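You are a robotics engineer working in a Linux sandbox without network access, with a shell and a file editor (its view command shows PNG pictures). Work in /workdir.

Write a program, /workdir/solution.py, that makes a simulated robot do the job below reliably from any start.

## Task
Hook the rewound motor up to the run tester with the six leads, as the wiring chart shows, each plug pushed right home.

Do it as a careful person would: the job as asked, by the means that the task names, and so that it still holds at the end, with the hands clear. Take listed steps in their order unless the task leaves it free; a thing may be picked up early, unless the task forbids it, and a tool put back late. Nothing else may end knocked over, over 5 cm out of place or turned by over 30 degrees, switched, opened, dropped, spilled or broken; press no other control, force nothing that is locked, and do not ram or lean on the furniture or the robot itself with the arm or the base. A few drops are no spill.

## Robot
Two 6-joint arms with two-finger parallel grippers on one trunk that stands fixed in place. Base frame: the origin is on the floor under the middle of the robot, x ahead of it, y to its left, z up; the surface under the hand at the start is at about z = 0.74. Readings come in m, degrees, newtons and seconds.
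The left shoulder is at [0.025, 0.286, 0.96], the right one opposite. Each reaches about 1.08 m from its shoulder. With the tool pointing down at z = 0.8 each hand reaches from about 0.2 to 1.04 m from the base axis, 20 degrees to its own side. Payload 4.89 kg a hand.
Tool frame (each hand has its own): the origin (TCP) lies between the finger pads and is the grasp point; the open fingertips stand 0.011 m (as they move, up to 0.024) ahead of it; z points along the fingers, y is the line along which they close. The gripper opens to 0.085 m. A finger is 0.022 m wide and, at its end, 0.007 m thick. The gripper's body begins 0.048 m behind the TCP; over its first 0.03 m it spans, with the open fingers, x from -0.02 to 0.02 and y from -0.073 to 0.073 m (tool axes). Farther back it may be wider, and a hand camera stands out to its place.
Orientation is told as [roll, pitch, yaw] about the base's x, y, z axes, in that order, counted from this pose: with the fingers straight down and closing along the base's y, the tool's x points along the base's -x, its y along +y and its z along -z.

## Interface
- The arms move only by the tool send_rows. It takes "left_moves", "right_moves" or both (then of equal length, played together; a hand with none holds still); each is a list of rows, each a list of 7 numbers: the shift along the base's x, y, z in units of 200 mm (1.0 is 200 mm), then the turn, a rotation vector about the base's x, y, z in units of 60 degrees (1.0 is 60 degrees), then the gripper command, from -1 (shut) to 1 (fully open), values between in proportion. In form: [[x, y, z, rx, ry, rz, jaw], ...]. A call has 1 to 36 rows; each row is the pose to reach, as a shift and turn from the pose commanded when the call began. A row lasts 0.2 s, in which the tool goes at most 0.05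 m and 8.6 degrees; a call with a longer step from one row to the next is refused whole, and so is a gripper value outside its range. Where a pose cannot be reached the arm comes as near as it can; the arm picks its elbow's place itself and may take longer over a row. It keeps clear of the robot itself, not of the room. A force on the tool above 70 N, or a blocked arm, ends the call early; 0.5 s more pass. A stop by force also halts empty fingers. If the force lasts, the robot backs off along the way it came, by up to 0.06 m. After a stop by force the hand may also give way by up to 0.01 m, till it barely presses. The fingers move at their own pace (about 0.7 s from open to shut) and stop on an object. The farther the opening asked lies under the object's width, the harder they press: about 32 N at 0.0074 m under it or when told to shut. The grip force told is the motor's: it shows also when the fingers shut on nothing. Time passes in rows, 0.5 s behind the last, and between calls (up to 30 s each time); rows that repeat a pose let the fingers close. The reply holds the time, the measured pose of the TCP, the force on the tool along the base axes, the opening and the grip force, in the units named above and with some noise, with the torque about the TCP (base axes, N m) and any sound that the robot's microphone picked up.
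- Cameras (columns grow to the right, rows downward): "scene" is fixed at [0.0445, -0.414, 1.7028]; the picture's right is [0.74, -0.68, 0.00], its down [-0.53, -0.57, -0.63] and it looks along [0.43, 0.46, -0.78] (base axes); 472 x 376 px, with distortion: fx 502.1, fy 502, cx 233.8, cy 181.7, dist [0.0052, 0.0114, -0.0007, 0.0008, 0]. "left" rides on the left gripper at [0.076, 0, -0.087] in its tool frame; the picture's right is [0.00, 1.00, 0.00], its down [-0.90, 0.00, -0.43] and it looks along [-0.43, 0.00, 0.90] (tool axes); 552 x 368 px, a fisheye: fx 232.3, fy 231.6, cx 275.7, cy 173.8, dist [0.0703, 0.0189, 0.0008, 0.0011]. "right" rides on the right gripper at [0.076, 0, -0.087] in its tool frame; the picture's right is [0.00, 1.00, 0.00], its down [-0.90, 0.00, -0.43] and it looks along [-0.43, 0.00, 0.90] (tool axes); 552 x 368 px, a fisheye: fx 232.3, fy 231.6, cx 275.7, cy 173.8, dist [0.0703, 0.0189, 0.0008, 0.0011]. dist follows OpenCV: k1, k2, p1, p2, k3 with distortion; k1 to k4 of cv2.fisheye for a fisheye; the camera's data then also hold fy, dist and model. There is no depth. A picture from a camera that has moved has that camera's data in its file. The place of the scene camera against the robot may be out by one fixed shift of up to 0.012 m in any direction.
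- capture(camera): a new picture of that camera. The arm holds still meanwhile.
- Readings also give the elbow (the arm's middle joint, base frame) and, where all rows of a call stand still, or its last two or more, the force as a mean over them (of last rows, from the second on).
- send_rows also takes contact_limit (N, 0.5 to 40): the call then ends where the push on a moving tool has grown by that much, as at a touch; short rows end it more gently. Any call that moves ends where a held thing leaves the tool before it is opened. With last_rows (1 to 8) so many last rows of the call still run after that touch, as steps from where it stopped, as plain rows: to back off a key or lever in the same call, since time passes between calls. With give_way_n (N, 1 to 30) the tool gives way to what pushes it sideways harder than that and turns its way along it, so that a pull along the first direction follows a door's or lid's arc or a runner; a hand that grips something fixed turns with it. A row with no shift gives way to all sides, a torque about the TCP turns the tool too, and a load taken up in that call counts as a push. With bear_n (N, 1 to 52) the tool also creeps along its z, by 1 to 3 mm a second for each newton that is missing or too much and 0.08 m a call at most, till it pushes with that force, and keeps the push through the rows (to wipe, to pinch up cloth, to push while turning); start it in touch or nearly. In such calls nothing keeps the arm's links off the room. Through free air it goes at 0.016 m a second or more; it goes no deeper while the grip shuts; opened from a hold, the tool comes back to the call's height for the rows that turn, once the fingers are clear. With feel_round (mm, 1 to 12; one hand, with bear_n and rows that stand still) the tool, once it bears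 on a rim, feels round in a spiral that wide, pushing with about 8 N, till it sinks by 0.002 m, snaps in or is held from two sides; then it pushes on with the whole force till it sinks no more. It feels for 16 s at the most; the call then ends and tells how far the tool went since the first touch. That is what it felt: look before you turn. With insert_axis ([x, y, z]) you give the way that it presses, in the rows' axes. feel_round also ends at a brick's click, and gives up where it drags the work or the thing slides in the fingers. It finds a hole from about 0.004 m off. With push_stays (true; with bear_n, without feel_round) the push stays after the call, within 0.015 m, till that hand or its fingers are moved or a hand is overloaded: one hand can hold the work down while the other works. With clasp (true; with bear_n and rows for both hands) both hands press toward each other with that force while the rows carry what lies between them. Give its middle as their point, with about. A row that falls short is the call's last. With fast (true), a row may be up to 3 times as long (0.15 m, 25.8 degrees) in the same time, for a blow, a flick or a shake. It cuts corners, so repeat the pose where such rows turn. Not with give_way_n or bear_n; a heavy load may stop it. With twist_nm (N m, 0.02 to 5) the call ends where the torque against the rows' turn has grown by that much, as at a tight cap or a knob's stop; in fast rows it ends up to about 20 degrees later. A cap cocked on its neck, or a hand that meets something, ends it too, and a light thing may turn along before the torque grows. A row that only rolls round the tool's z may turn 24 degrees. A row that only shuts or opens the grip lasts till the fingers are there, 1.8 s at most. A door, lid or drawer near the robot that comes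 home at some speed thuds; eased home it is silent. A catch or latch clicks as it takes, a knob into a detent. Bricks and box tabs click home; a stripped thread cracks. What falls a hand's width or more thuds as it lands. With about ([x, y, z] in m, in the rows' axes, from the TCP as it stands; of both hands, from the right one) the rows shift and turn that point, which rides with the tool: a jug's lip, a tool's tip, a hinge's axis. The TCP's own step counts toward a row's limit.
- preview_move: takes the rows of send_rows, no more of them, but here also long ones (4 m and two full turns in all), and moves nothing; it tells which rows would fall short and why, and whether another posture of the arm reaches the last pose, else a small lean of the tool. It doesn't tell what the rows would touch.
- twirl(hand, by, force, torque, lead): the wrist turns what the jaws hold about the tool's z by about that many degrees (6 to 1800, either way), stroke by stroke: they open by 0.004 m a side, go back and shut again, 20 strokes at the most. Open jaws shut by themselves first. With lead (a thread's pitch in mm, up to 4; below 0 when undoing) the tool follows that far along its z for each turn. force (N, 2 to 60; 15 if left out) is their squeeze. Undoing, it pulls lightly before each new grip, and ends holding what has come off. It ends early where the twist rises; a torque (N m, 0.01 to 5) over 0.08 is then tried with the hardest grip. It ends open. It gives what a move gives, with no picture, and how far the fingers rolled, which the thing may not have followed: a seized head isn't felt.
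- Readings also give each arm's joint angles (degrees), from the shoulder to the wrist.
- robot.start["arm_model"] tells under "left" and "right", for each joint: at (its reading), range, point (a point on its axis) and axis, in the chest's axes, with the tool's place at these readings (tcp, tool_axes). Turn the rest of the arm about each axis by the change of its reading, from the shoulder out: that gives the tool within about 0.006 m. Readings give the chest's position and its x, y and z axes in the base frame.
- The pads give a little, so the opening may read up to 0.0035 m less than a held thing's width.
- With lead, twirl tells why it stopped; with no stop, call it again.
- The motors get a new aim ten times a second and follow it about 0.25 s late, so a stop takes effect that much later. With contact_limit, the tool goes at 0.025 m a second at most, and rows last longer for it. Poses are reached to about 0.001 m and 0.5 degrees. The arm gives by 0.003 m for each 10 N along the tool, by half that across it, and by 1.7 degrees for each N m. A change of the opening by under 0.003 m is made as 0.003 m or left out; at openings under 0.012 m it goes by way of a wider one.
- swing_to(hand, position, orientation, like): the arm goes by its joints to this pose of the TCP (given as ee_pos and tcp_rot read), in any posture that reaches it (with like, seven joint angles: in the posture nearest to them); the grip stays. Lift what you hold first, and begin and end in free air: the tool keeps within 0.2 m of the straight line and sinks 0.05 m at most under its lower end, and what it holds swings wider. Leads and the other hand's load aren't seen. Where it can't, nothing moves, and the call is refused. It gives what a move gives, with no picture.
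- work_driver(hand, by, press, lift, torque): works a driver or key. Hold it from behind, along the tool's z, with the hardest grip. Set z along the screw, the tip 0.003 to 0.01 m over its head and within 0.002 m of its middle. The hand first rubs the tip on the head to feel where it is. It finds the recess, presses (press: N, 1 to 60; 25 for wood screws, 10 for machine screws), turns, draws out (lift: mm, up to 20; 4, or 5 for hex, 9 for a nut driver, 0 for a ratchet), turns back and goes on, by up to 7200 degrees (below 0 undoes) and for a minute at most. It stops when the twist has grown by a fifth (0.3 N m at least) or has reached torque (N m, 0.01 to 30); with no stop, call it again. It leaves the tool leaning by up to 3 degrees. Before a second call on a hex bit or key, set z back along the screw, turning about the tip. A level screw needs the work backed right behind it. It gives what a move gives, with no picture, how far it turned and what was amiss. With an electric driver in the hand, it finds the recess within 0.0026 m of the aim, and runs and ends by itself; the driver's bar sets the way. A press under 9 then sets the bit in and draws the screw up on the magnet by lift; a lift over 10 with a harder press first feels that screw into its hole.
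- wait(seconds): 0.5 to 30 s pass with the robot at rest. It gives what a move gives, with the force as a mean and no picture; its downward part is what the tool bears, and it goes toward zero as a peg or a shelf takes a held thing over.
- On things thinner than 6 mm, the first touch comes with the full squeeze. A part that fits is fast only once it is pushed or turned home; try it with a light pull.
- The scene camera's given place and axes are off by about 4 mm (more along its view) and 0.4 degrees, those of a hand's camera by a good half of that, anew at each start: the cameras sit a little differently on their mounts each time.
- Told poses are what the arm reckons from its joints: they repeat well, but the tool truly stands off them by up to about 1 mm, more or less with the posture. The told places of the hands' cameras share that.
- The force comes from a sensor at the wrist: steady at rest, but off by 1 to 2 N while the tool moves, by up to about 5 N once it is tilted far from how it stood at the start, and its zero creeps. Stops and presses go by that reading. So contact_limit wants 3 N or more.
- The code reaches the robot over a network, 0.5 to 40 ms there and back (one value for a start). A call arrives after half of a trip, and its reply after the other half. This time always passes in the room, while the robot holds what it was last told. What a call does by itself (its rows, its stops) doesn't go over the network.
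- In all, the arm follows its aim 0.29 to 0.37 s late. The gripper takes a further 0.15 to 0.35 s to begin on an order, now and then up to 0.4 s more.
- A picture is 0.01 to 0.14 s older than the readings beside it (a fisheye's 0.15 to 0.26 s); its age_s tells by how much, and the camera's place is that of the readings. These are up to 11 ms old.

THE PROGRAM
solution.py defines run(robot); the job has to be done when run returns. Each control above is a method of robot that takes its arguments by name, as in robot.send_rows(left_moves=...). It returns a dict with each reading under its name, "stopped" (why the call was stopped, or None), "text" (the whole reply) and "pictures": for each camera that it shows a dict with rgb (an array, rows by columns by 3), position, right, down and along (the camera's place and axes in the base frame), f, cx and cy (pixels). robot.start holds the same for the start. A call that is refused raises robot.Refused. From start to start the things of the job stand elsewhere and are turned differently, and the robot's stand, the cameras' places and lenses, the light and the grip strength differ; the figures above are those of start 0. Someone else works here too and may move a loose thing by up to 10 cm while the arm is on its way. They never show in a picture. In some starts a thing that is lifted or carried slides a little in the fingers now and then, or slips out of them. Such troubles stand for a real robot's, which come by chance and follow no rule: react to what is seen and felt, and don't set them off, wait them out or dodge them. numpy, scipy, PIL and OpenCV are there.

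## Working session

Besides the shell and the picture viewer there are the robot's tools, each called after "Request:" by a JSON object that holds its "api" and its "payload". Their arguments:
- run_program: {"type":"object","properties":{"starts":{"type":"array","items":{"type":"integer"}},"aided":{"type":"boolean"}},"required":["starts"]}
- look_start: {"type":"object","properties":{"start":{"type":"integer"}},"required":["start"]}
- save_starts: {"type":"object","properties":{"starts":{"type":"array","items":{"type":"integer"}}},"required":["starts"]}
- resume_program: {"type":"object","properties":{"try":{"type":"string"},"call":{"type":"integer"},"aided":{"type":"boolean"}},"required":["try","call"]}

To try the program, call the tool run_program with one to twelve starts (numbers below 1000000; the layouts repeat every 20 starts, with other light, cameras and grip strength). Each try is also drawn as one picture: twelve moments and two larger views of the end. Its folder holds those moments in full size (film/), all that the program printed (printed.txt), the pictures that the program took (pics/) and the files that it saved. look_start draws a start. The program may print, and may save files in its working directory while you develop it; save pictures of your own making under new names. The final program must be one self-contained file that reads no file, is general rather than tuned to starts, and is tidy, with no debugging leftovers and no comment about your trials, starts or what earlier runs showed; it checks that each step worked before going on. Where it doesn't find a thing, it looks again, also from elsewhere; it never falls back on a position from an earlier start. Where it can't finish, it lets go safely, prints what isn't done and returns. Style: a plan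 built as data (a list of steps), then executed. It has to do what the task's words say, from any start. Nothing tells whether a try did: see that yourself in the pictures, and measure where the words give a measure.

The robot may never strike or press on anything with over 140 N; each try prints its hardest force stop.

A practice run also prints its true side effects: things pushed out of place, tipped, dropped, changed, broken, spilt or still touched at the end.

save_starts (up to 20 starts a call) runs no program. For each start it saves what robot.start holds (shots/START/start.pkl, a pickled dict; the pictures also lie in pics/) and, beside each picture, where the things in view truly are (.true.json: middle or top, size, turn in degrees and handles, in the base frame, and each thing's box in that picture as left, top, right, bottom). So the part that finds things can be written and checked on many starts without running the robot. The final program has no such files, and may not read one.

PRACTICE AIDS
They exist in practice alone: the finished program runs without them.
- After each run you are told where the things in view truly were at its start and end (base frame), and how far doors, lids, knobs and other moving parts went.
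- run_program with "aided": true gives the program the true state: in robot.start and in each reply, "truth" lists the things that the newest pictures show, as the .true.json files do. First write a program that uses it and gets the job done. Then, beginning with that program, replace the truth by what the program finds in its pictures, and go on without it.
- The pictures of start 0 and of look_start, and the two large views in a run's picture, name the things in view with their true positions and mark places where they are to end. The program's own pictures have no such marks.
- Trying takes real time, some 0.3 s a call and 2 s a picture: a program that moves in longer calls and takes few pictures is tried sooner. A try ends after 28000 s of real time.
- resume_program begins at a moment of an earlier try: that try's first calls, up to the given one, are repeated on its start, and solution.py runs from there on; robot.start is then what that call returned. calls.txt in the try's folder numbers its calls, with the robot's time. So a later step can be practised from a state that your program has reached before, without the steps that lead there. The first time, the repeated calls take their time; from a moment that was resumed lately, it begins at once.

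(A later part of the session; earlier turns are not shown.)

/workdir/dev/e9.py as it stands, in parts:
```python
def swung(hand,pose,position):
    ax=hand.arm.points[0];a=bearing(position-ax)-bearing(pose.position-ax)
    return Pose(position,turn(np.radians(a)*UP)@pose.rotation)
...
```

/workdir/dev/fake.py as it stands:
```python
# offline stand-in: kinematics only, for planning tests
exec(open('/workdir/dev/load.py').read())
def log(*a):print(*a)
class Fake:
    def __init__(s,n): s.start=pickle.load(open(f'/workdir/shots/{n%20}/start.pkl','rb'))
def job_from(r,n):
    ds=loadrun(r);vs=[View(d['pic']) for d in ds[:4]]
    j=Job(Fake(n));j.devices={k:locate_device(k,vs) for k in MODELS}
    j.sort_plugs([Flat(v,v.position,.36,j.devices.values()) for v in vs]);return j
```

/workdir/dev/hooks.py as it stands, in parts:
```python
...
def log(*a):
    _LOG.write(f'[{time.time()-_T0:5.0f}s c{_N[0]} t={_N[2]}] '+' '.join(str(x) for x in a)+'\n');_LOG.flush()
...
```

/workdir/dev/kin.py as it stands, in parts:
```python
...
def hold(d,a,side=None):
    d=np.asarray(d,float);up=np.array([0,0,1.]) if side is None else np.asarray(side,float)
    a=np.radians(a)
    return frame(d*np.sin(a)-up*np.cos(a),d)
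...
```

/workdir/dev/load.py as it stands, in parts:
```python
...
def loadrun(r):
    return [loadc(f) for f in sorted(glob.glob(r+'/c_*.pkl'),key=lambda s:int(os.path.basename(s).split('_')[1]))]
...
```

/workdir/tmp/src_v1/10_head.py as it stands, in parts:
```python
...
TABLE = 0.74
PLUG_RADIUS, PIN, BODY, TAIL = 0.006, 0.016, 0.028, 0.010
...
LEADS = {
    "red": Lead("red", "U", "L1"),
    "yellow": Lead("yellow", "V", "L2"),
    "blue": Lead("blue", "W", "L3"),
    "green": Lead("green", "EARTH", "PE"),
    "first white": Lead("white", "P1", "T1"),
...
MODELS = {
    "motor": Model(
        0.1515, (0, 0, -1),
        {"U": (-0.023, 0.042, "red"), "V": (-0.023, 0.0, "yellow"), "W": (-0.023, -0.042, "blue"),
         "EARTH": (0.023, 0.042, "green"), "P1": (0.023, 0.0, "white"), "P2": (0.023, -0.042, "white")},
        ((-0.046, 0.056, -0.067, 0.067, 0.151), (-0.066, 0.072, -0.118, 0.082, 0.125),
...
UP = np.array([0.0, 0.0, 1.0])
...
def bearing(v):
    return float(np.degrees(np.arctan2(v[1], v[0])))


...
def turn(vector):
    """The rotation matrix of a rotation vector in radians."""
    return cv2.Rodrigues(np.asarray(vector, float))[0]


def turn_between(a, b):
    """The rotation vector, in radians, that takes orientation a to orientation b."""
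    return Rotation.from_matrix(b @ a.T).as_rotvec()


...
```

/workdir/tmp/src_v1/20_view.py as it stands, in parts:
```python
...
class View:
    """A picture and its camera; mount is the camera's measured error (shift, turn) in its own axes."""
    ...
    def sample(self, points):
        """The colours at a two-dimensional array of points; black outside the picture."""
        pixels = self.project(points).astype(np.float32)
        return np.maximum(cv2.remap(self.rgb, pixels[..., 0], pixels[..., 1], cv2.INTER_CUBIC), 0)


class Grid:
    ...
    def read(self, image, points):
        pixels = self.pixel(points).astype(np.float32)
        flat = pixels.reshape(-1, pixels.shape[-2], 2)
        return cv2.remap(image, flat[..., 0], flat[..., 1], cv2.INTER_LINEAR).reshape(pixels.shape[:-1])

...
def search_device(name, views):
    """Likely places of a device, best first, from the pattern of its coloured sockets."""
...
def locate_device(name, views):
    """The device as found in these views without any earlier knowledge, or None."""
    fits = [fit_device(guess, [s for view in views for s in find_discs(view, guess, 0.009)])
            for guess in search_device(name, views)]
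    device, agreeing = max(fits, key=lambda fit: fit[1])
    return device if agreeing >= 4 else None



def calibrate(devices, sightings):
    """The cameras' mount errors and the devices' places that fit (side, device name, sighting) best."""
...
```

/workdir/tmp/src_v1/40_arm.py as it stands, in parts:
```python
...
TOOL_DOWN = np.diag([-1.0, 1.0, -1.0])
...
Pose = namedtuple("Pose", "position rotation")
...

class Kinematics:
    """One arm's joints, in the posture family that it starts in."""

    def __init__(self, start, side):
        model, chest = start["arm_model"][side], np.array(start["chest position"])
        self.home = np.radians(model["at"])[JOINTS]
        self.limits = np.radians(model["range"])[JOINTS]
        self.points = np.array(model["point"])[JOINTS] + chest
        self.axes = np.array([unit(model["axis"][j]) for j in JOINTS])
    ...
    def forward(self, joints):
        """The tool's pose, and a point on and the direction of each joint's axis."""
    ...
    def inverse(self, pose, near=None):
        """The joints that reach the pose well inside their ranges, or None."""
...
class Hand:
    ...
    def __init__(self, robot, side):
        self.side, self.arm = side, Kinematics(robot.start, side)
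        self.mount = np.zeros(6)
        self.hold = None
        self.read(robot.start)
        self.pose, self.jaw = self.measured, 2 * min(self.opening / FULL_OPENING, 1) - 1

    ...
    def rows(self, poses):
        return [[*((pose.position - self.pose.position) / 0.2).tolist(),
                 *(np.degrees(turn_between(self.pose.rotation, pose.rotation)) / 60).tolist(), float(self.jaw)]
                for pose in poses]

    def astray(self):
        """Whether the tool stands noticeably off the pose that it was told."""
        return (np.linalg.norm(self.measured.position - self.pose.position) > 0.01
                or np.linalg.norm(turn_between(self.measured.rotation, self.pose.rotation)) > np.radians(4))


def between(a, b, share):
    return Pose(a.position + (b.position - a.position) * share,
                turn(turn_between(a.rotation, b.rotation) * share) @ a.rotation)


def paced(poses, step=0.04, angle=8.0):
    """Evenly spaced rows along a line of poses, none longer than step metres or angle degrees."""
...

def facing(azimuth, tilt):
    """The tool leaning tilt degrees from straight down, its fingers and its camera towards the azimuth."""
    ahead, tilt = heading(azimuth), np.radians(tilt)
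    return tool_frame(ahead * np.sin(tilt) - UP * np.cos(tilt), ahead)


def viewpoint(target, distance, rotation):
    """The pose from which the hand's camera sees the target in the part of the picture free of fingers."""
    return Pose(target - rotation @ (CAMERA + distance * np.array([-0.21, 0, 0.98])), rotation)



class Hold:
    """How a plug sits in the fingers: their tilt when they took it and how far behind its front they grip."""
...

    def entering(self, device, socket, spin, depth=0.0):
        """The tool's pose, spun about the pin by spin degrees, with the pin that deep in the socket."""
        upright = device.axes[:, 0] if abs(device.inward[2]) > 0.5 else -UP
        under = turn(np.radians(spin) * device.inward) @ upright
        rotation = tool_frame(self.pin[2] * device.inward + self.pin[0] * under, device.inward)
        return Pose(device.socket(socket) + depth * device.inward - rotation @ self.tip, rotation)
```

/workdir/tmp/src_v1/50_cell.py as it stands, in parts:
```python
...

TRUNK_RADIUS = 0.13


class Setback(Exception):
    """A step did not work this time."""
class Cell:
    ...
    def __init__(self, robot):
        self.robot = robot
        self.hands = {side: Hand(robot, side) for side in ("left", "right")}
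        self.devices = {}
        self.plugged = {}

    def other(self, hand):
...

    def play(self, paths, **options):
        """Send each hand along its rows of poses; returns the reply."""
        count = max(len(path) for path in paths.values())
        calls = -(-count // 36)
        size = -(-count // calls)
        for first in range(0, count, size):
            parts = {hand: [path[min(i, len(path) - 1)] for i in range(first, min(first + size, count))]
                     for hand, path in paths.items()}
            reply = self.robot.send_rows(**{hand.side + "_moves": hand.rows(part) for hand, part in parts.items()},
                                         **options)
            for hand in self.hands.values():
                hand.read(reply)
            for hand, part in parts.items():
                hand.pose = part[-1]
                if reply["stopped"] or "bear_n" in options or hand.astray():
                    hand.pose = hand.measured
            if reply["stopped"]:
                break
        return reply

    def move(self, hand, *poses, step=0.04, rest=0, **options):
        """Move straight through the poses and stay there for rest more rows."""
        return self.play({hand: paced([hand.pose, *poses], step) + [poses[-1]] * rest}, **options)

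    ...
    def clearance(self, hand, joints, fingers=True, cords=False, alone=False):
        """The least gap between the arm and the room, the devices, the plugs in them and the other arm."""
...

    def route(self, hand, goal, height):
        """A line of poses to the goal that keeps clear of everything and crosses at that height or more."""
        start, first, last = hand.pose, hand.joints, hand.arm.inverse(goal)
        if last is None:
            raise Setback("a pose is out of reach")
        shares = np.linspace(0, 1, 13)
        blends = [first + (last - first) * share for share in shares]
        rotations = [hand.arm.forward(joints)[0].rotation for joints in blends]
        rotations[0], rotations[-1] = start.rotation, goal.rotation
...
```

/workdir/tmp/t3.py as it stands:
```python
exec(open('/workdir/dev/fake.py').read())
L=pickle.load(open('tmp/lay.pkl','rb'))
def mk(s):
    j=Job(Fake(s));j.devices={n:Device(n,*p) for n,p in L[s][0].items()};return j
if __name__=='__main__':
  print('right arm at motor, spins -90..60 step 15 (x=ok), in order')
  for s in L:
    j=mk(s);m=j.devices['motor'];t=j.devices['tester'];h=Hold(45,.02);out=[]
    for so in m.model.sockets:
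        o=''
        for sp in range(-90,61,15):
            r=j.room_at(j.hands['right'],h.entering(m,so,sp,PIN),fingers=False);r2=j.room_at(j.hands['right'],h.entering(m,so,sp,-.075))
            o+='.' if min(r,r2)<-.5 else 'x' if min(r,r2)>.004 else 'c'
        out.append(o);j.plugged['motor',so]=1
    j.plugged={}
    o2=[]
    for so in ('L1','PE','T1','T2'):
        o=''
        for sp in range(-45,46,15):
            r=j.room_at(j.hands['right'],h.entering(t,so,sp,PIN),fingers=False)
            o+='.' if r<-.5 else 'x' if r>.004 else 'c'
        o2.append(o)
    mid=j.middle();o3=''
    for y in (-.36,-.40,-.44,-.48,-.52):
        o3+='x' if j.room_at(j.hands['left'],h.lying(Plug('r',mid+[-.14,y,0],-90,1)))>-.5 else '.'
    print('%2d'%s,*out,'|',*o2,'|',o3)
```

```bash
cd /workdir && cat > tmp/t8.py <<'E'
exec(open('/workdir/tmp/t3.py').read().split("if __name__")[0])
for s in range(16,20):
    if s in L:continue
    st=Fake(s).start;vs=[View(p) for p in st['pictures'].values()]
    dv={k:locate_device(k,vs) or search_device(k,vs)[0] for k in MODELS};print(s,{k:d.pose for k,d in dv.items()})
    loose={k:[] for k in LEADS}
    L[s]=({k:d.pose for k,d in dv.items()},loose)
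pickle.dump(L,open('tmp/lay.pkl','wb'))
for s,so in ((14,'T1'),(14,'T2'),(0,'T2'),(2,'PE'),(2,'L3')):
    j=mk(s);t=j.devices['tester'];hd=j.hands['right'];hd.arm.limits[5]=(-4,4)
    for tilt in (35,45,55):
      h=Hold(tilt,.02);o=[]
      for sp in range(-60,61,15):
        a,b=(hd.arm.inverse(h.entering(t,so,sp,d)) for d in (PIN,-.04))
        o.append('    --     ' if a is None or b is None else '%3.0f %3.0f %3.0f'%(np.degrees(a[5])%360,np.degrees(b[5])%360,1000*j.clearance(hd,a,fingers=False,alone=True)))
      print(s,so,tilt,*o,sep=' | ')
E
python tmp/t8.py
```

```text
16 {'motor': array([0.5952, 0.1149, 7.2754]), 'tester': array([0.618, 0.074, 9.   ])}
17 {'motor': array([ 0.6032,  0.1423, -7.393 ]), 'tester': array([  0.5491,  -0.1215, -13.2632])}
18 {'motor': array([0.6809, 0.17  , 5.081 ]), 'tester': array([ 0.726,  0.137, 15.   ])}
19 {'motor': array([0.6791, 0.0694, 8.7467]), 'tester': array([ 0.6159, -0.1834, -9.611 ])}
14 | T1 | 35 | 176 185 -12 | 179 184  13 | 180 184  25 | 181 183  25 | 182 182  25 | 182 181  25 | 182 177  25 | 181 172  25 | 179 162  25
14 | T1 | 45 | 156 164  15 | 167 172  28 | 173 176  33 | 178 180  33 | 182 182  33 | 185 184  33 | 189 185  33 | 193 184  33 | 200 182  22
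14 | T1 | 55 | 140 145 -18 | 155 159  19 | 166 169  40 | 174 176  40 | 182 182  40 |     --      |     --      |     --      |     --     
14 | T2 | 35 | 168 175 -12 | 172 177  13 | 175 177  25 | 176 177  25 | 177 176  25 | 176 173  25 | 175 168  25 | 171 160  25 | 165 146  25
14 | T2 | 45 | 150 155  12 | 161 165  28 | 168 170  33 | 173 174  33 | 177 176  33 |     --      |     --      |     --      |     --     
14 | T2 | 55 | 136 139 -21 | 151 153  16 | 161 163  40 | 170 170  40 |     --      |     --      |     --      |     --      |     --     
0 | T2 | 35 | 168 175 -12 | 174 178  13 | 176 179  25 | 178 180  25 | 180 180  25 | 181 179  25 | 181 177  25 | 181 174  25 | 181 168  25
0 | T2 | 45 | 150 155  13 | 162 166  28 | 170 172  33 | 175 176  33 | 180 180  33 | 184 182  33 | 188 185  33 | 194 186  33 | 202 189  21
0 | T2 | 55 | 137 140 -20 | 152 154  17 | 163 165  40 | 172 173  40 | 180 180  40 | 187 186  40 | 196 193  40 |     --      |     --     
2 | PE | 35 | 156 160 -12 | 165 167  13 | 169 171  25 | 173 173  25 | 175 174  25 | 177 174  25 | 178 174  25 | 178 172  14 | 179 168  11
2 | PE | 45 | 142 144   5 | 155 156  28 | 163 164  33 | 170 170  33 | 175 174  33 | 180 178  33 | 185 181  33 | 191 185  29 | 200 189  22
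2 | PE | 55 | 131 133 -23 | 146 147  14 | 158 158  40 | 167 167  40 | 176 175  40 | 184 182  40 | 193 189  40 | 203 198  20 | 217 211 -16
2 | L3 | 35 | 162 167   0 | 170 173  14 | 174 176  25 | 177 178  25 | 179 179  25 | 181 180  25 | 183 180  25 | 185 180  13 | 189 179 -12
2 | L3 | 45 | 146 149   8 | 159 161  29 | 167 169  33 | 174 174  33 | 179 179  33 | 184 183  33 | 190 187  33 | 197 192  28 | 208 200  15
2 | L3 | 55 | 134 136 -22 | 149 151  15 | 161 162  40 | 171 171  40 | 179 179  40 | 188 187  40 | 197 195  40 | 208 204  17 | 222 218 -20
```

```bash
cd /workdir && python - <<'E'
import re
def sub(f,a,b,n=1):
    s=open(f).read();assert a in s,(f,a);open(f,'w').write(s.replace(a,b,n))
f='src/40_arm.py'
sub(f,'''        self.hold = None
        self.read(robot.start)''','''        self.hold, self.way_back = None, []
        self.read(robot.start)''')
sub(f,'''    def astray(self):
        """Whether the tool stands noticeably off the pose that it was told."""
        return (np.linalg.norm(self.measured.position - self.pose.position) > 0.01
                or np.linalg.norm(turn_between(self.measured.rotation, self.pose.rotation)) > np.radians(4))
''','''    def swung(self, pose, position):
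        """A pose at the position that leaves the wrist about as it is in the given pose."""
        axis = self.arm.points[0]
        return Pose(position, yawed(pose.rotation, bearing(position - axis) - bearing(pose.position - axis)))

    def tip(self):
        return self.measured.position + self.measured.rotation @ self.hold.tip
''')
sub(f,'''class Kinematics:''','''def yawed(rotation, degrees):
    return turn(np.radians(degrees) * UP) @ rotation


class Kinematics:''')
sub(f,'''def facing(azimuth''','''def turning(points, first, last, yaw):
    """Poses along the points that go from the first orientation to the last by way of that yaw."""
    marks = np.cumsum([0, *(np.linalg.norm(np.diff(points, axis=0), axis=1) + 1e-6)])
    rest = turn_between(first, yawed(last, -yaw))
    places = np.union1d(marks, np.linspace(0, marks[-1], 13))
    return [Pose(np.array([np.interp(place, marks, axis) for axis in np.transpose(points)]),
                 yawed(turn(rest * place / marks[-1]) @ first, yaw * place / marks[-1])) for place in places]


def facing(azimuth''')
sub(f,'''0.98])), rotation)



class Hold''','''0.98])), rotation)


class Hold''')
sub(f,'''    def entering(self''','''    def azimuth(self, rotation):
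        """The way the pin points, or would point if it were pitched up level."""
        return bearing(rotation @ (self.pin - self.under))

    def entering(self''')
f='src/50_cell.py'
s=open(f).read()
a=s.index('    def play(');b=s.index('    def move(')
s=s[:a]+'''    def play(self, paths, **options):
        """Send each hand along its rows of poses; returns the reply."""
        count = max(len(path) for path in paths.values())
        calls = -(-count // 36)
        size = -(-count // calls)
        for first in range(0, count, size):
            parts = {hand: [path[min(i, len(path) - 1)] for i in range(first, min(first + size, count))]
                     for hand, path in paths.items()}
            reply = self.robot.send_rows(**{hand.side + "_moves": hand.rows(part) for hand, part in parts.items()},
                                         **options)
            self.snapped |= "snap" in reply["text"]
            for hand in self.hands.values():
                hand.read(reply)
            short = reply["stopped"] or "bear_n" in options or "as far as the arm can" in reply["text"]
            for hand, part in parts.items():
                hand.pose = hand.measured if short else part[-1]
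            if short:
                break
        return reply

'''+s[b:]
s=s.replace('''        self.plugged = {}
''','''        self.plugged = set()
        self.snapped = False
''')
a=s.index('    def route(')
s=s[:a]+'''    def clearest(self, hand, lines, joints=None):
        """The first line of poses that keeps clear of everything, or else one that only brushes past cords."""
        first, best, best_gap = hand.joints if joints is None else joints, None, -np.inf
        for line in lines:
            gaps, joints = [self.clearance(hand, first, cords=True)], first
            for pose in line:
                joints = hand.arm.inverse(pose, joints)
                if joints is None:
                    break
                gaps.append(self.clearance(hand, joints, cords=True))
            else:
                wanted = np.full(len(gaps), 0.015)
                wanted[:4] = np.minimum(wanted[:4], gaps[0] - 0.002)
                wanted[-4:] = np.minimum(wanted[-4:], gaps[-1] - 0.002)
                gap = min(gaps - wanted)
                if gap >= 0:
                    return line
                if gap > best_gap:
                    best, best_gap = line, gap
        if best_gap < -0.014:
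            raise Setback("there is no clear way for the %s hand" % hand.side)
        return best

    def routes(self, hand, goal, height):
        """Lines of poses to the goal that cross at that height or more."""
        start, first, last = hand.pose, hand.joints, hand.arm.inverse(goal)
        if last is None:
            return
        shares = np.linspace(0, 1, 13)
        rotations = [hand.arm.forward(first + (last - first) * share)[0].rotation for share in shares]
        rotations[0], rotations[-1] = start.rotation, goal.rotation
        for rise, bow in [(0, 0), (0.04, 0), (0.02, 0.06), (0.08, 0), (0.08, 0.08), (0.13, 0), (0.13, 0.12),
                          (0.2, 0), (0.2, 0.12), (0.28, 0.06), (0.1, -0.08)]:
            a, b = (np.r_[p.position[:2], max(p.position[2], height + rise)] for p in (start, goal))
            crossing = [Pose(a + (b - a) * share + np.sin(np.pi * share) * np.array([-bow, 0, rise / 2]), rotation)
                        for share, rotation in zip(shares, rotations)]
            yield [between(start, crossing[0], 0.5), *crossing, between(crossing[-1], goal, 0.5), goal]

    def travel(self, goals, height=TABLE + 0.1, rest=2):
        """Take each hand to its goal by a clear route."""
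        paths = {hand: paced([hand.pose, *self.clearest(hand, self.routes(hand, goal, height))]) + [goal] * rest
                 for hand, goal in goals.items()}
        reply = self.play(paths)
        for hand, goal in goals.items():
            if reply["stopped"] or np.linalg.norm(hand.measured.position - goal.position) > 0.01:
                raise Setback("the %s hand did not arrive" % hand.side)

    def park(self, hand):
        goal = Pose(np.array(PARKING[hand.side]), facing(180, 0))
        if np.linalg.norm(hand.pose.position - goal.position) > 0.02:
            self.travel({hand: goal}, height=TABLE + 0.25, rest=0)
'''
s=s.replace('''TRUNK_RADIUS = 0.13
''','''TRUNK_RADIUS = 0.13
PARKING = {"left": (0.27, 0.44, 1.3), "right": (0.34, -0.62, 1.24)}
''')
open(f,'w').write(s)
sub('src/20_view.py','''    return device if agreeing >= 4 else None



''','''    return device if agreeing >= 4 else None


''')
E
cat > tmp/h2.py <<'E'
exec(open('/workdir/dev/load.py').read())
def held_offset(view, pose, hold):
    """How far the plug in the fingers has slid forward along its pin, or None where its ends don't show plainly."""
    step = 0.0005
    along = np.arange(-0.060, 0.002, step)
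    across = np.array([-0.0045, -0.0037, -0.003, 0.003, 0.0037, 0.0045])
    points = hold.tip + along[:, None, None] * hold.pin + across[None, :, None] * np.array([0, 1, 0])
    strip = np.log(view.sample(pose.position + points @ pose.rotation.T) + 25).reshape(len(along), 2, 3, 3).mean(2)
    change = np.zeros((len(along), 2))
    change[3:-3] = np.linalg.norm(strip[6:] - strip[:-6], axis=-1)
    edges = np.tanh(change / 0.6)
    shifts = np.arange(-0.010, 0.0121, step)
    scores = []
    for shift in shifts:
        front, back = (int(round((shift - PIN - length - along[0]) / step)) for length in (0, BODY - 0.002))
        scores.append(edges[front].mean() + 0.5 * edges[back].mean() - edges[back + 8:front - 7].mean(1).max() - 12 * abs(shift))
    return shifts[np.argmax(scores)], max(scores)
if __name__=='__main__':
  for s in (1,3,4,7):
    ds=[d for d in loadrun(f'runs/008_start{s}') if d['state'] and d['side'] in d['state']['holds']];o=[]
    for i,d in enumerate(ds):
        sd=d['side'];v=View(d['pic'],d['state']['mounts'][sd]);h=Hold(*d['state']['holds'][sd][:2]);r=d['last']
        R=Rotation.from_euler('xyz',r[sd+'_tcp_rot'],degrees=True).as_matrix()@TOOL_DOWN;p=np.array(r[sd+'_ee_pos'])
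        x,sc=held_offset(v,Pose(p,R),h)
        if p[2]<.775:o.append('\n')
        o.append('c%d %.1f(%.2f)'%(d['n'],x*1000,sc))
    print(s,*o)
E
python tmp/h2.py
```

```text
1 
 c32 1.0(0.96) c35 -0.5(0.92) c37 -0.5(0.95) c41 -1.0(0.85) 
 c74 0.0(0.40) c77 -1.5(0.78) c79 -1.5(0.74) c83 -1.5(0.53) 
 c98 3.5(0.70) c101 1.5(0.56) c103 1.5(0.61) c107 1.0(0.32) 
 c117 0.0(0.58) c120 -1.0(0.66) c122 0.0(0.50) c127 -1.0(0.43) 
 c140 2.5(0.48) c143 0.0(0.68) c145 0.0(0.45) c149 1.0(0.56) 
 c160 1.5(0.82) c163 1.0(0.61) c165 1.0(0.48) c169 0.5(0.58) 
 c188 -0.5(0.37) c191 -4.5(0.41) c193 -1.5(0.56) c198 -1.5(0.75) 
 c208 -4.5(0.40) c211 3.0(0.63) c213 2.0(0.54) c218 -1.0(0.55) 
 c230 0.0(0.94) c233 0.5(1.11) c235 0.5(1.10) c238 0.0(1.10) 
 c249 -0.5(0.61) c252 -3.5(0.35) c254 -3.5(0.56) c257 -3.5(0.49)
3 
 c32 0.0(0.61) c35 1.0(1.00) c37 1.0(0.90) c42 -0.5(0.76) 
 c73 0.5(0.61) c76 1.5(0.66) c78 1.5(0.68) c82 1.5(0.79) 
 c97 -3.5(0.69) c100 -0.5(0.75) c102 -0.5(0.60) c107 -1.5(0.73) 
 c117 -1.5(0.47) c120 1.0(0.65) c122 1.0(0.60) c127 0.5(0.48) 
 c146 0.0(0.73) c149 2.0(0.69) c151 2.0(0.57) c156 -1.5(0.76) 
 c172 -0.5(0.61) c175 2.0(0.41) c177 1.5(0.70) c181 1.0(0.67) 
 c201 -1.5(0.88) c204 -0.5(0.86) c206 -0.5(1.07) c211 -1.0(1.11) 
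 c222 0.0(0.37)
4 
 c32 0.5(0.88) c35 0.0(0.92) c37 0.5(0.70) c41 -1.0(0.93) 
 c52 -0.5(0.85) c55 -0.5(1.11) c57 0.0(1.10) c60 -1.5(1.30) 
 c73 1.5(0.49) c77 5.5(0.79) c79 5.5(0.79) c84 -1.0(0.69) 
 c96 -4.5(0.37) c99 9.5(0.82) c101 9.5(0.69) c104 8.5(0.78) 
 c116 -1.5(0.48) c119 -1.5(0.78) c121 -1.5(0.80) c125 -2.5(0.64) 
 c135 -1.5(0.48) c138 -0.5(0.83) c140 0.0(0.81) c144 -3.5(1.07) 
 c156 -1.0(0.79) c159 0.0(0.94) c161 -1.5(0.95) c166 -3.5(0.94) 
 c176 0.0(0.76) c179 -1.0(0.86) c181 -1.5(0.89) c186 -2.0(0.74) 
 c198 -0.5(0.47) c201 -5.0(0.60) c203 -5.0(0.62) c206 -5.5(0.59) 
 c216 0.0(0.33) c219 -2.0(0.37) c221 -5.0(0.52) c225 -3.5(0.85) 
 c237 -2.5(0.60) c240 0.0(0.99) c242 -1.0(1.09) c245 -4.0(0.92)
7 
 c36 0.0(1.01) c39 -1.0(1.00) c41 -1.0(0.89) c45 0.0(0.76) 
 c56 1.0(0.78) c59 2.5(0.94) c61 3.5(0.95) c64 3.5(1.02) 
 c77 0.0(0.53) c80 -1.5(0.65) c82 -1.5(0.69) c86 1.0(0.35) 
 c98 -1.5(0.88) c101 0.0(1.06) c103 1.0(0.97) c108 -0.5(1.14) 
 c121 0.5(0.72) c124 -0.5(0.56) c126 -0.5(0.49) c131 2.0(0.59) 
 c143 -1.5(0.73) c146 -1.0(0.98) c148 -1.0(1.09) c153 -4.0(0.74) 
 c166 -0.5(0.62) c169 -1.5(0.80) c171 -2.0(0.73) c175 1.0(0.52) 
 c187 -3.0(0.75) c190 -0.5(1.04) c192 -1.0(0.95) c197 -2.0(1.21) 
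 c210 -0.5(0.57) c213 -5.0(0.24) c215 -1.5(0.40) c220 -5.0(0.25) 
 c232 -0.5(0.64) c235 9.0(0.47) c237 0.0(1.02) c242 0.0(0.92) 
 c253 -4.0(0.38) c256 -1.5(0.62) c258 -2.0(0.66) c263 0.0(0.28)
```

```bash
cd /workdir && python - <<'E'
s=open('tmp/h2.py').read()
s=s.replace("edges[front].mean() + 0.5 * edges[back].mean() - edges[back + 8:front - 7].mean(1).max() - 12 * abs(shift)","edges[front].mean() - edges[front - 36:front - 6].mean(1).max() - 8 * abs(shift)").replace("np.tanh(change / 0.6)","np.tanh(change / 0.5)")
open('tmp/h2.py','w').write(s)
E
python tmp/h2.py | awk '{print}' | cut -c1-70 | paste - - | column -t -s$'\t'
```

```text
bash: column: command not found
```

```bash
cd /workdir; wc -l src/* dev/*
```

```text
  124 src/10_head.py
  225 src/20_view.py
  141 src/30_plugs.py
  171 src/40_arm.py
  141 src/50_cell.py
  243 src/60_job.py
   42 dev/base.py
    2 dev/build.sh
   32 dev/cam.py
   10 dev/crop.py
   12 dev/e1.py
   27 dev/e2.py
   23 dev/e3.py
   25 dev/e4.py
   12 dev/e5.py
   15 dev/e6.py
    8 dev/e7.py
   10 dev/e8.py
   23 dev/e9.py
    9 dev/fake.py
   32 dev/hooks.py
   35 dev/kin.py
   12 dev/lg.py
   20 dev/load.py
   12 dev/mont.py
   22 dev/mv.py
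   14 dev/pm.py
   25 dev/res.py
    1 dev/st.py
 1468 total
```

```bash
cd /workdir; cat src/10_head.py src/20_view.py
```

```text
"""Hook the motor up to the run tester with the six leads."""
from collections import namedtuple

import cv2
import numpy as np
from scipy.optimize import least_squares
from scipy.spatial.transform import Rotation

# ---------------------------------------------------------------- the things of the job (metres)

TABLE = 0.74
PLUG_RADIUS, PIN, BODY, TAIL = 0.006, 0.016, 0.028, 0.010
CORD = 0.004
DISC_RADIUS = 0.009
COLOURS = ("red", "yellow", "green", "blue", "white")

# The wiring chart.
Lead = namedtuple("Lead", "colour motor tester")
LEADS = {
    "red": Lead("red", "U", "L1"),
    "yellow": Lead("yellow", "V", "L2"),
    "blue": Lead("blue", "W", "L3"),
    "green": Lead("green", "EARTH", "PE"),
    "first white": Lead("white", "P1", "T1"),
    "second white": Lead("white", "P2", "T2"),
}

# A device's frame: origin amid its sockets, x away from the robot, y to the left.
# Sockets are name: (x, y, colour); boxes are (x from, x to, y from, y to, height).
Model = namedtuple("Model", "height inward sockets boxes")
MODELS = {
    "motor": Model(
        0.1515, (0, 0, -1),
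        {"U": (-0.023, 0.042, "red"), "V": (-0.023, 0.0, "yellow"), "W": (-0.023, -0.042, "blue"),
         "EARTH": (0.023, 0.042, "green"), "P1": (0.023, 0.0, "white"), "P2": (0.023, -0.042, "white")},
        ((-0.046, 0.056, -0.067, 0.067, 0.151), (-0.066, 0.072, -0.118, 0.082, 0.125),
         (-0.008, 0.014, 0.082, 0.122, 0.075))),
    "tester": Model(
        0.051, (1, 0, 0),
        {"L1": (0, 0.090, "red"), "L2": (0, 0.054, "yellow"), "L3": (0, 0.018, "blue"),
         "PE": (0, -0.018, "green"), "T1": (0, -0.054, "white"), "T2": (0, -0.090, "white")},
        ((0.0, 0.14, -0.114, 0.114, 0.12),)),
}

# ---------------------------------------------------------------- geometry

UP = np.array([0.0, 0.0, 1.0])


def unit(v):
    v = np.asarray(v, float)
    return v / np.linalg.norm(v)


def heading(degrees):
    return np.array([np.cos(np.radians(degrees)), np.sin(np.radians(degrees)), 0.0])


def bearing(v):
    return float(np.degrees(np.arctan2(v[1], v[0])))


def wrap(degrees):
    return (degrees + 180.0) % 360.0 - 180.0


def turn(vector):
    """The rotation matrix of a rotation vector in radians."""
    return cv2.Rodrigues(np.asarray(vector, float))[0]


def turn_between(a, b):
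    """The rotation vector, in radians, that takes orientation a to orientation b."""
    return Rotation.from_matrix(b @ a.T).as_rotvec()


def tool_frame(z, towards_x):
    z = unit(z)
    x = unit(towards_x - z * (towards_x @ z))
    return np.column_stack([x, np.cross(z, x), z])


class Device:
    """The motor or the tester, standing on the table at (x, y) and turned by yaw degrees."""

    def __init__(self, name, x, y, yaw):
        self.name, self.model = name, MODELS[name]
        self.pose = np.array([x, y, yaw], float)
        self.origin = np.array([x, y, TABLE])
        self.axes = np.column_stack([heading(yaw), heading(yaw + 90), UP])
        self.inward = self.axes @ self.model.inward
        across = self.axes[:, 1]
        self.face_axes = across, np.cross(self.inward, across)

    def point(self, x, y, height=0.0):
        return self.origin + self.axes @ (x, y, height)

    def socket(self, name):
        x, y, _ = self.model.sockets[name]
        return self.point(x, y, self.model.height)

    def corners(self):
        return [np.array([self.point(x, y, z) for x in b[:2] for y in b[2:4] for z in (0, b[4])])
                for b in self.model.boxes]

    def distance(self, points):
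        """The distance of each point from the device's boxes."""
        local = (np.atleast_2d(points) - self.origin) @ self.axes
        gaps = [np.maximum(np.maximum((b[0], b[2], -1) - local, local - (b[1], b[3], b[4])), 0)
                for b in self.model.boxes]
        return np.min([np.linalg.norm(g, axis=1) for g in gaps], axis=0)

    def hides(self, points, eye, margin=0.003):
        """Which of the points the device covers, seen from the eye."""
        local = (points - self.origin) @ self.axes
        sight = (eye - points) @ self.axes + 1e-9
        hidden = False
        for b in self.model.boxes:
            low = (np.array([b[0], b[2], -1]) - margin - local) / sight
            high = (np.array([b[1], b[3], b[4]]) + margin - local) / sight
            enter, leave = np.minimum(low, high).max(-1), np.maximum(low, high).min(-1)
            hidden = hidden | ((enter < leave) & (leave > 0) & (enter < 1))
        return hidden


# ---------------------------------------------------------------- pictures

class View:
    """A picture and its camera; mount is the camera's measured error (shift, turn) in its own axes."""

    def __init__(self, picture, mount=np.zeros(6), rgb=None):
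        self.picture = picture
        told = Rotation.from_matrix(
            np.column_stack([picture["right"], picture["down"], picture["along"]])).as_matrix()
        self.position = np.asarray(picture["position"]) + told @ mount[:3]
        self.axes = told @ turn(mount[3:])
        self.rgb = white_balanced(picture["rgb"]) if rgb is None else rgb

    def remounted(self, mount):
        return View(self.picture, mount, self.rgb)

    def project(self, points):
        p, k = self.picture, self.picture["dist"]
        x, y, z = np.moveaxis((points - self.position) @ self.axes, -1, 0)
        radius = np.hypot(x, y) + 1e-9
        angle = np.arctan2(radius, z)
        if p["model"] == "fisheye":
            s = angle ** 2
            bent = angle * (1 + s * (k[0] + s * (k[1] + s * (k[2] + s * k[3]))))
        else:
            flat = np.tan(np.minimum(angle, 1.2))
            bent = flat * (1 + flat ** 2 * (k[0] + flat ** 2 * k[1]))
        return np.stack([p["cx"] + p["f"] * bent * x / radius, p["cy"] + p["fy"] * bent * y / radius], -1)

    def sample(self, points):
        """The colours at a two-dimensional array of points; black outside the picture."""
        pixels = self.project(points).astype(np.float32)
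        return np.maximum(cv2.remap(self.rgb, pixels[..., 0], pixels[..., 1], cv2.INTER_CUBIC), 0)


class Grid:
    """A level raster: rows run along x, columns along y."""

    def __init__(self, x_range, y_range, z, step):
        self.xs, self.ys = np.arange(*x_range, step), np.arange(*y_range, step)
        self.z, self.step, self.shape = z, step, (len(self.xs), len(self.ys))

    def points(self):
        x, y = np.meshgrid(self.xs, self.ys, indexing="ij")
        return np.stack([x, y, np.full_like(x, self.z)], -1)

    def pixel(self, points):
        points = np.asarray(points)
        return np.stack([points[..., 1] - self.ys[0], points[..., 0] - self.xs[0]], -1) / self.step

    def point(self, column, row):
        return np.array([self.xs[0] + row * self.step, self.ys[0] + column * self.step, self.z])

    def read(self, image, points):
        pixels = self.pixel(points).astype(np.float32)
        flat = pixels.reshape(-1, pixels.shape[-2], 2)
        return cv2.remap(image, flat[..., 0], flat[..., 1], cv2.INTER_LINEAR).reshape(pixels.shape[:-1])

    def blur(self, image, width):
        return cv2.GaussianBlur(image, (0, 0), width / self.step)

    def disc(self, diameter):
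        size = int(diameter / self.step) | 1
        return cv2.getStructuringElement(cv2.MORPH_ELLIPSE, (size, size))


def white_balanced(rgb):
    """The picture scaled so that its many grey surfaces come out neutral."""
    rgb = rgb.astype(np.float32)
    pixels = rgb[::3, ::3].reshape(-1, 3)
    pixels = pixels[(pixels.min(1) > 70) & (pixels.max(1) < 245)]
    gain = np.ones(3, np.float32)
    for tolerance in (0.25, 0.14, 0.09):
        scaled = pixels * gain
        grey = pixels[np.ptp(scaled, axis=1) < tolerance * scaled.max(1)]
        if len(grey) > 100:
            gain = np.median(grey.mean(1, keepdims=True) / grey, axis=0).astype(np.float32)
    return rgb * gain


def tints(rgb):
    """How strongly each pixel shows each of the leads' four hues, about 1 for the pure hue."""
    r, g, b = np.moveaxis(rgb, -1, 0)
    top = np.maximum(np.maximum(r, g), b) + 20
    return {"red": (r - g - 1.5 * np.abs(g - b)) / top / 0.45,
            "yellow": (g - b - 0.8 * np.abs(r - g)) / top / 0.42,
            "green": (g - np.maximum(r, b)) / top / 0.32,
            "blue": np.minimum((b - r) / 0.58, (b - g) / 0.36) / top}


# ---------------------------------------------------------------- finding the devices

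def search_device(name, views):
    """Likely places of a device, best first, from the pattern of its coloured sockets."""
    model = MODELS[name]
    grid = Grid((0.3, 1.0), (-0.55, 0.6), TABLE + model.height, 0.003)
    points = grid.points()
    maps = {colour: 0 for colour in COLOURS[:4]}
    for view in views:
        for colour, tint in tints(view.sample(points)).items():
            tint = np.clip(tint, 0, 1)
            spot = grid.blur(tint, 0.004) - grid.blur(tint, 0.013)
            maps[colour] = maps[colour] + cv2.dilate(np.clip(spot, 0, 0.35), grid.disc(0.009))
    found = []
    for yaw in range(-45, 46, 3):
        device, score = Device(name, 0, 0, yaw), 0
        for socket, (_, _, colour) in model.sockets.items():
            if colour != "white":
                shift = np.rint(device.socket(socket)[:2] / grid.step).astype(int)
                score = score + np.sqrt(np.roll(maps[colour], tuple(-shift), (0, 1)))
        row, column = np.unravel_index(np.argmax(score), score.shape)
        found.append((score[row, column], Device(name, *grid.point(column, row)[:2], yaw)))
    best = []
    for _, device in sorted(found, key=lambda f: -f[0]):
        if all(np.linalg.norm(device.origin - other.origin) > 0.02 for other in best):
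            best.append(device)
    return best[:3]


def find_disc(view, device, socket, reach):
    """The pixel of a socket's centre, from the round edge of its disc, or None."""
    centre, (u, v) = device.socket(socket), device.face_axes
    sight = view.position - centre
    if -sight @ device.inward < 0.17 * np.linalg.norm(sight):
        return None
    step, half = 0.0004, int((reach + 0.015) / 0.0004)
    ticks = np.arange(-half, half + 1) * step
    patch = view.sample(centre + ticks[None, :, None] * u + ticks[:, None, None] * v)
    patch = cv2.GaussianBlur(patch, (0, 0), 1.0)
    angles = np.linspace(0, 2 * np.pi, 40, endpoint=False)
    spokes = np.column_stack([np.cos(angles), np.sin(angles)])
    colour = device.model.sockets[socket][2]
    if colour != "white":
        image = np.clip(tints(patch)[colour], 0, 1.3)
    else:
        image = patch.min(-1) / (np.percentile(patch.min(-1), 95) + 1)

    def along_spokes(places, radii):
        at = (places[:, None, None] + radii[None, None, :, None] / step * spokes[None, :, None]).astype(np.float32)
        flat = at.reshape(len(places), -1, 2)
        return cv2.remap(image, flat[..., 0], flat[..., 1], cv2.INTER_LINEAR).reshape(at.shape[:-1])

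    offsets = np.arange(-reach, reach + 1e-6, 0.0008) / step
    places = half + np.stack(np.meshgrid(offsets, offsets), -1).reshape(-1, 2)
    faint = colour == "white" and device.name == "tester"
    if faint:
        rings = along_spokes(places, np.array([0.001, 0.006]))
        scores = np.sort(rings[..., 1], axis=1)[:, 8] - rings[..., 0].mean(1)
    else:
        rings = along_spokes(places, DISC_RADIUS + np.array([-0.002, 0.002]))
        scores = np.minimum(rings[..., 0] - rings[..., 1], 0.5).mean(1)
    place = places[np.argmax(scores)]
    if scores.max() < 0.15:
        return None
    radii = np.arange(0.0005, 0.006, 0.0002) if faint else np.arange(0.0062, 0.012, 0.0002)
    for _ in range(2):
        slope = np.gradient(along_spokes(place[None], radii)[0], axis=1) * (1 if faint else -1)
        weights = np.maximum(slope - 0.5 * slope.max(1, keepdims=True), 0) + 1e-9
        edge = weights @ radii / weights.sum(1)
        sharp = slope.max(1) > 0.25 * np.percentile(slope.max(1), 75)
        if sharp.sum() < 24:
            return None
        terms = np.column_stack([spokes, np.ones(len(spokes))])[sharp]
        fit = least_squares(lambda c: (terms @ c - edge[sharp]) / 0.0003, [0, 0, np.median(edge)], loss="cauchy")
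        place = place + fit.x[:2] / step
    if (np.abs(fit.fun) < 2).sum() < 24 or abs(fit.x[2] - (0.0026 if faint else DISC_RADIUS)) > 0.0012:
        return None
    x, y = (place - half) * step
    return view.project(centre + x * u + y * v)


def find_discs(view, device, reach):
    """(view, socket, pixel) for each socket whose disc shows within reach of its expected place."""
    found = [(view, socket, find_disc(view, device, socket, reach)) for socket in device.model.sockets]
    return [f for f in found if f[2] is not None]


def misfit(device, sightings):
    return np.array([view.project(device.socket(socket)) - pixel for view, socket, pixel in sightings])


def fit_device(device, sightings, stiffness=0.02):
    """The device where the sightings put it, and the number of sightings that agree."""
    if not sightings:
        return device, 0

    def residuals(pose):
        drift = (pose - device.pose) * (1000, 1000, 1) * stiffness
        return np.r_[misfit(Device(device.name, *pose), sightings).ravel(), drift]

    pose = least_squares(residuals, device.pose, x_scale=(0.001, 0.001, 1), loss="soft_l1").x
    pose = least_squares(residuals, pose, x_scale=(0.001, 0.001, 1), loss="cauchy").x
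    fitted = Device(device.name, *pose)
    return fitted, int((np.linalg.norm(misfit(fitted, sightings), axis=1) < 3).sum())


def locate_device(name, views):
    """The device as found in these views without any earlier knowledge, or None."""
    fits = [fit_device(guess, [s for view in views for s in find_discs(view, guess, 0.009)])
            for guess in search_device(name, views)]
    device, agreeing = max(fits, key=lambda fit: fit[1])
    return device if agreeing >= 4 else None


def calibrate(devices, sightings):
    """The cameras' mount errors and the devices' places that fit (side, device name, sighting) best."""
    sides, names = ("left", "right"), list(devices)

    def unpack(values):
        return (dict(zip(sides, values[:12].reshape(2, 6))),
                {name: Device(name, *pose) for name, pose in zip(names, values[12:].reshape(-1, 3))})

    def residuals(values):
        mounts, placed = unpack(values)
        views = {view: view.remounted(mounts[side]) for side, view in {(s[0], s[2][0]) for s in sightings}}
        errors = [views[view].project(placed[name].socket(socket)) - pixel
                  for _, name, (view, socket, pixel) in sightings]
        return np.r_[np.ravel(errors) / 0.6, values[:12] / np.tile([0.002] * 3 + [0.004] * 3, 2)]

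    values = np.r_[np.zeros(12), np.ravel([devices[name].pose for name in names])]
    scale = np.r_[np.full(12, 0.001), np.tile([0.001, 0.001, 0.3], len(names))]
    for loss in ("soft_l1", "cauchy"):
        values = least_squares(residuals, values, x_scale=scale, loss=loss, f_scale=1.5).x
    return unpack(values)
```

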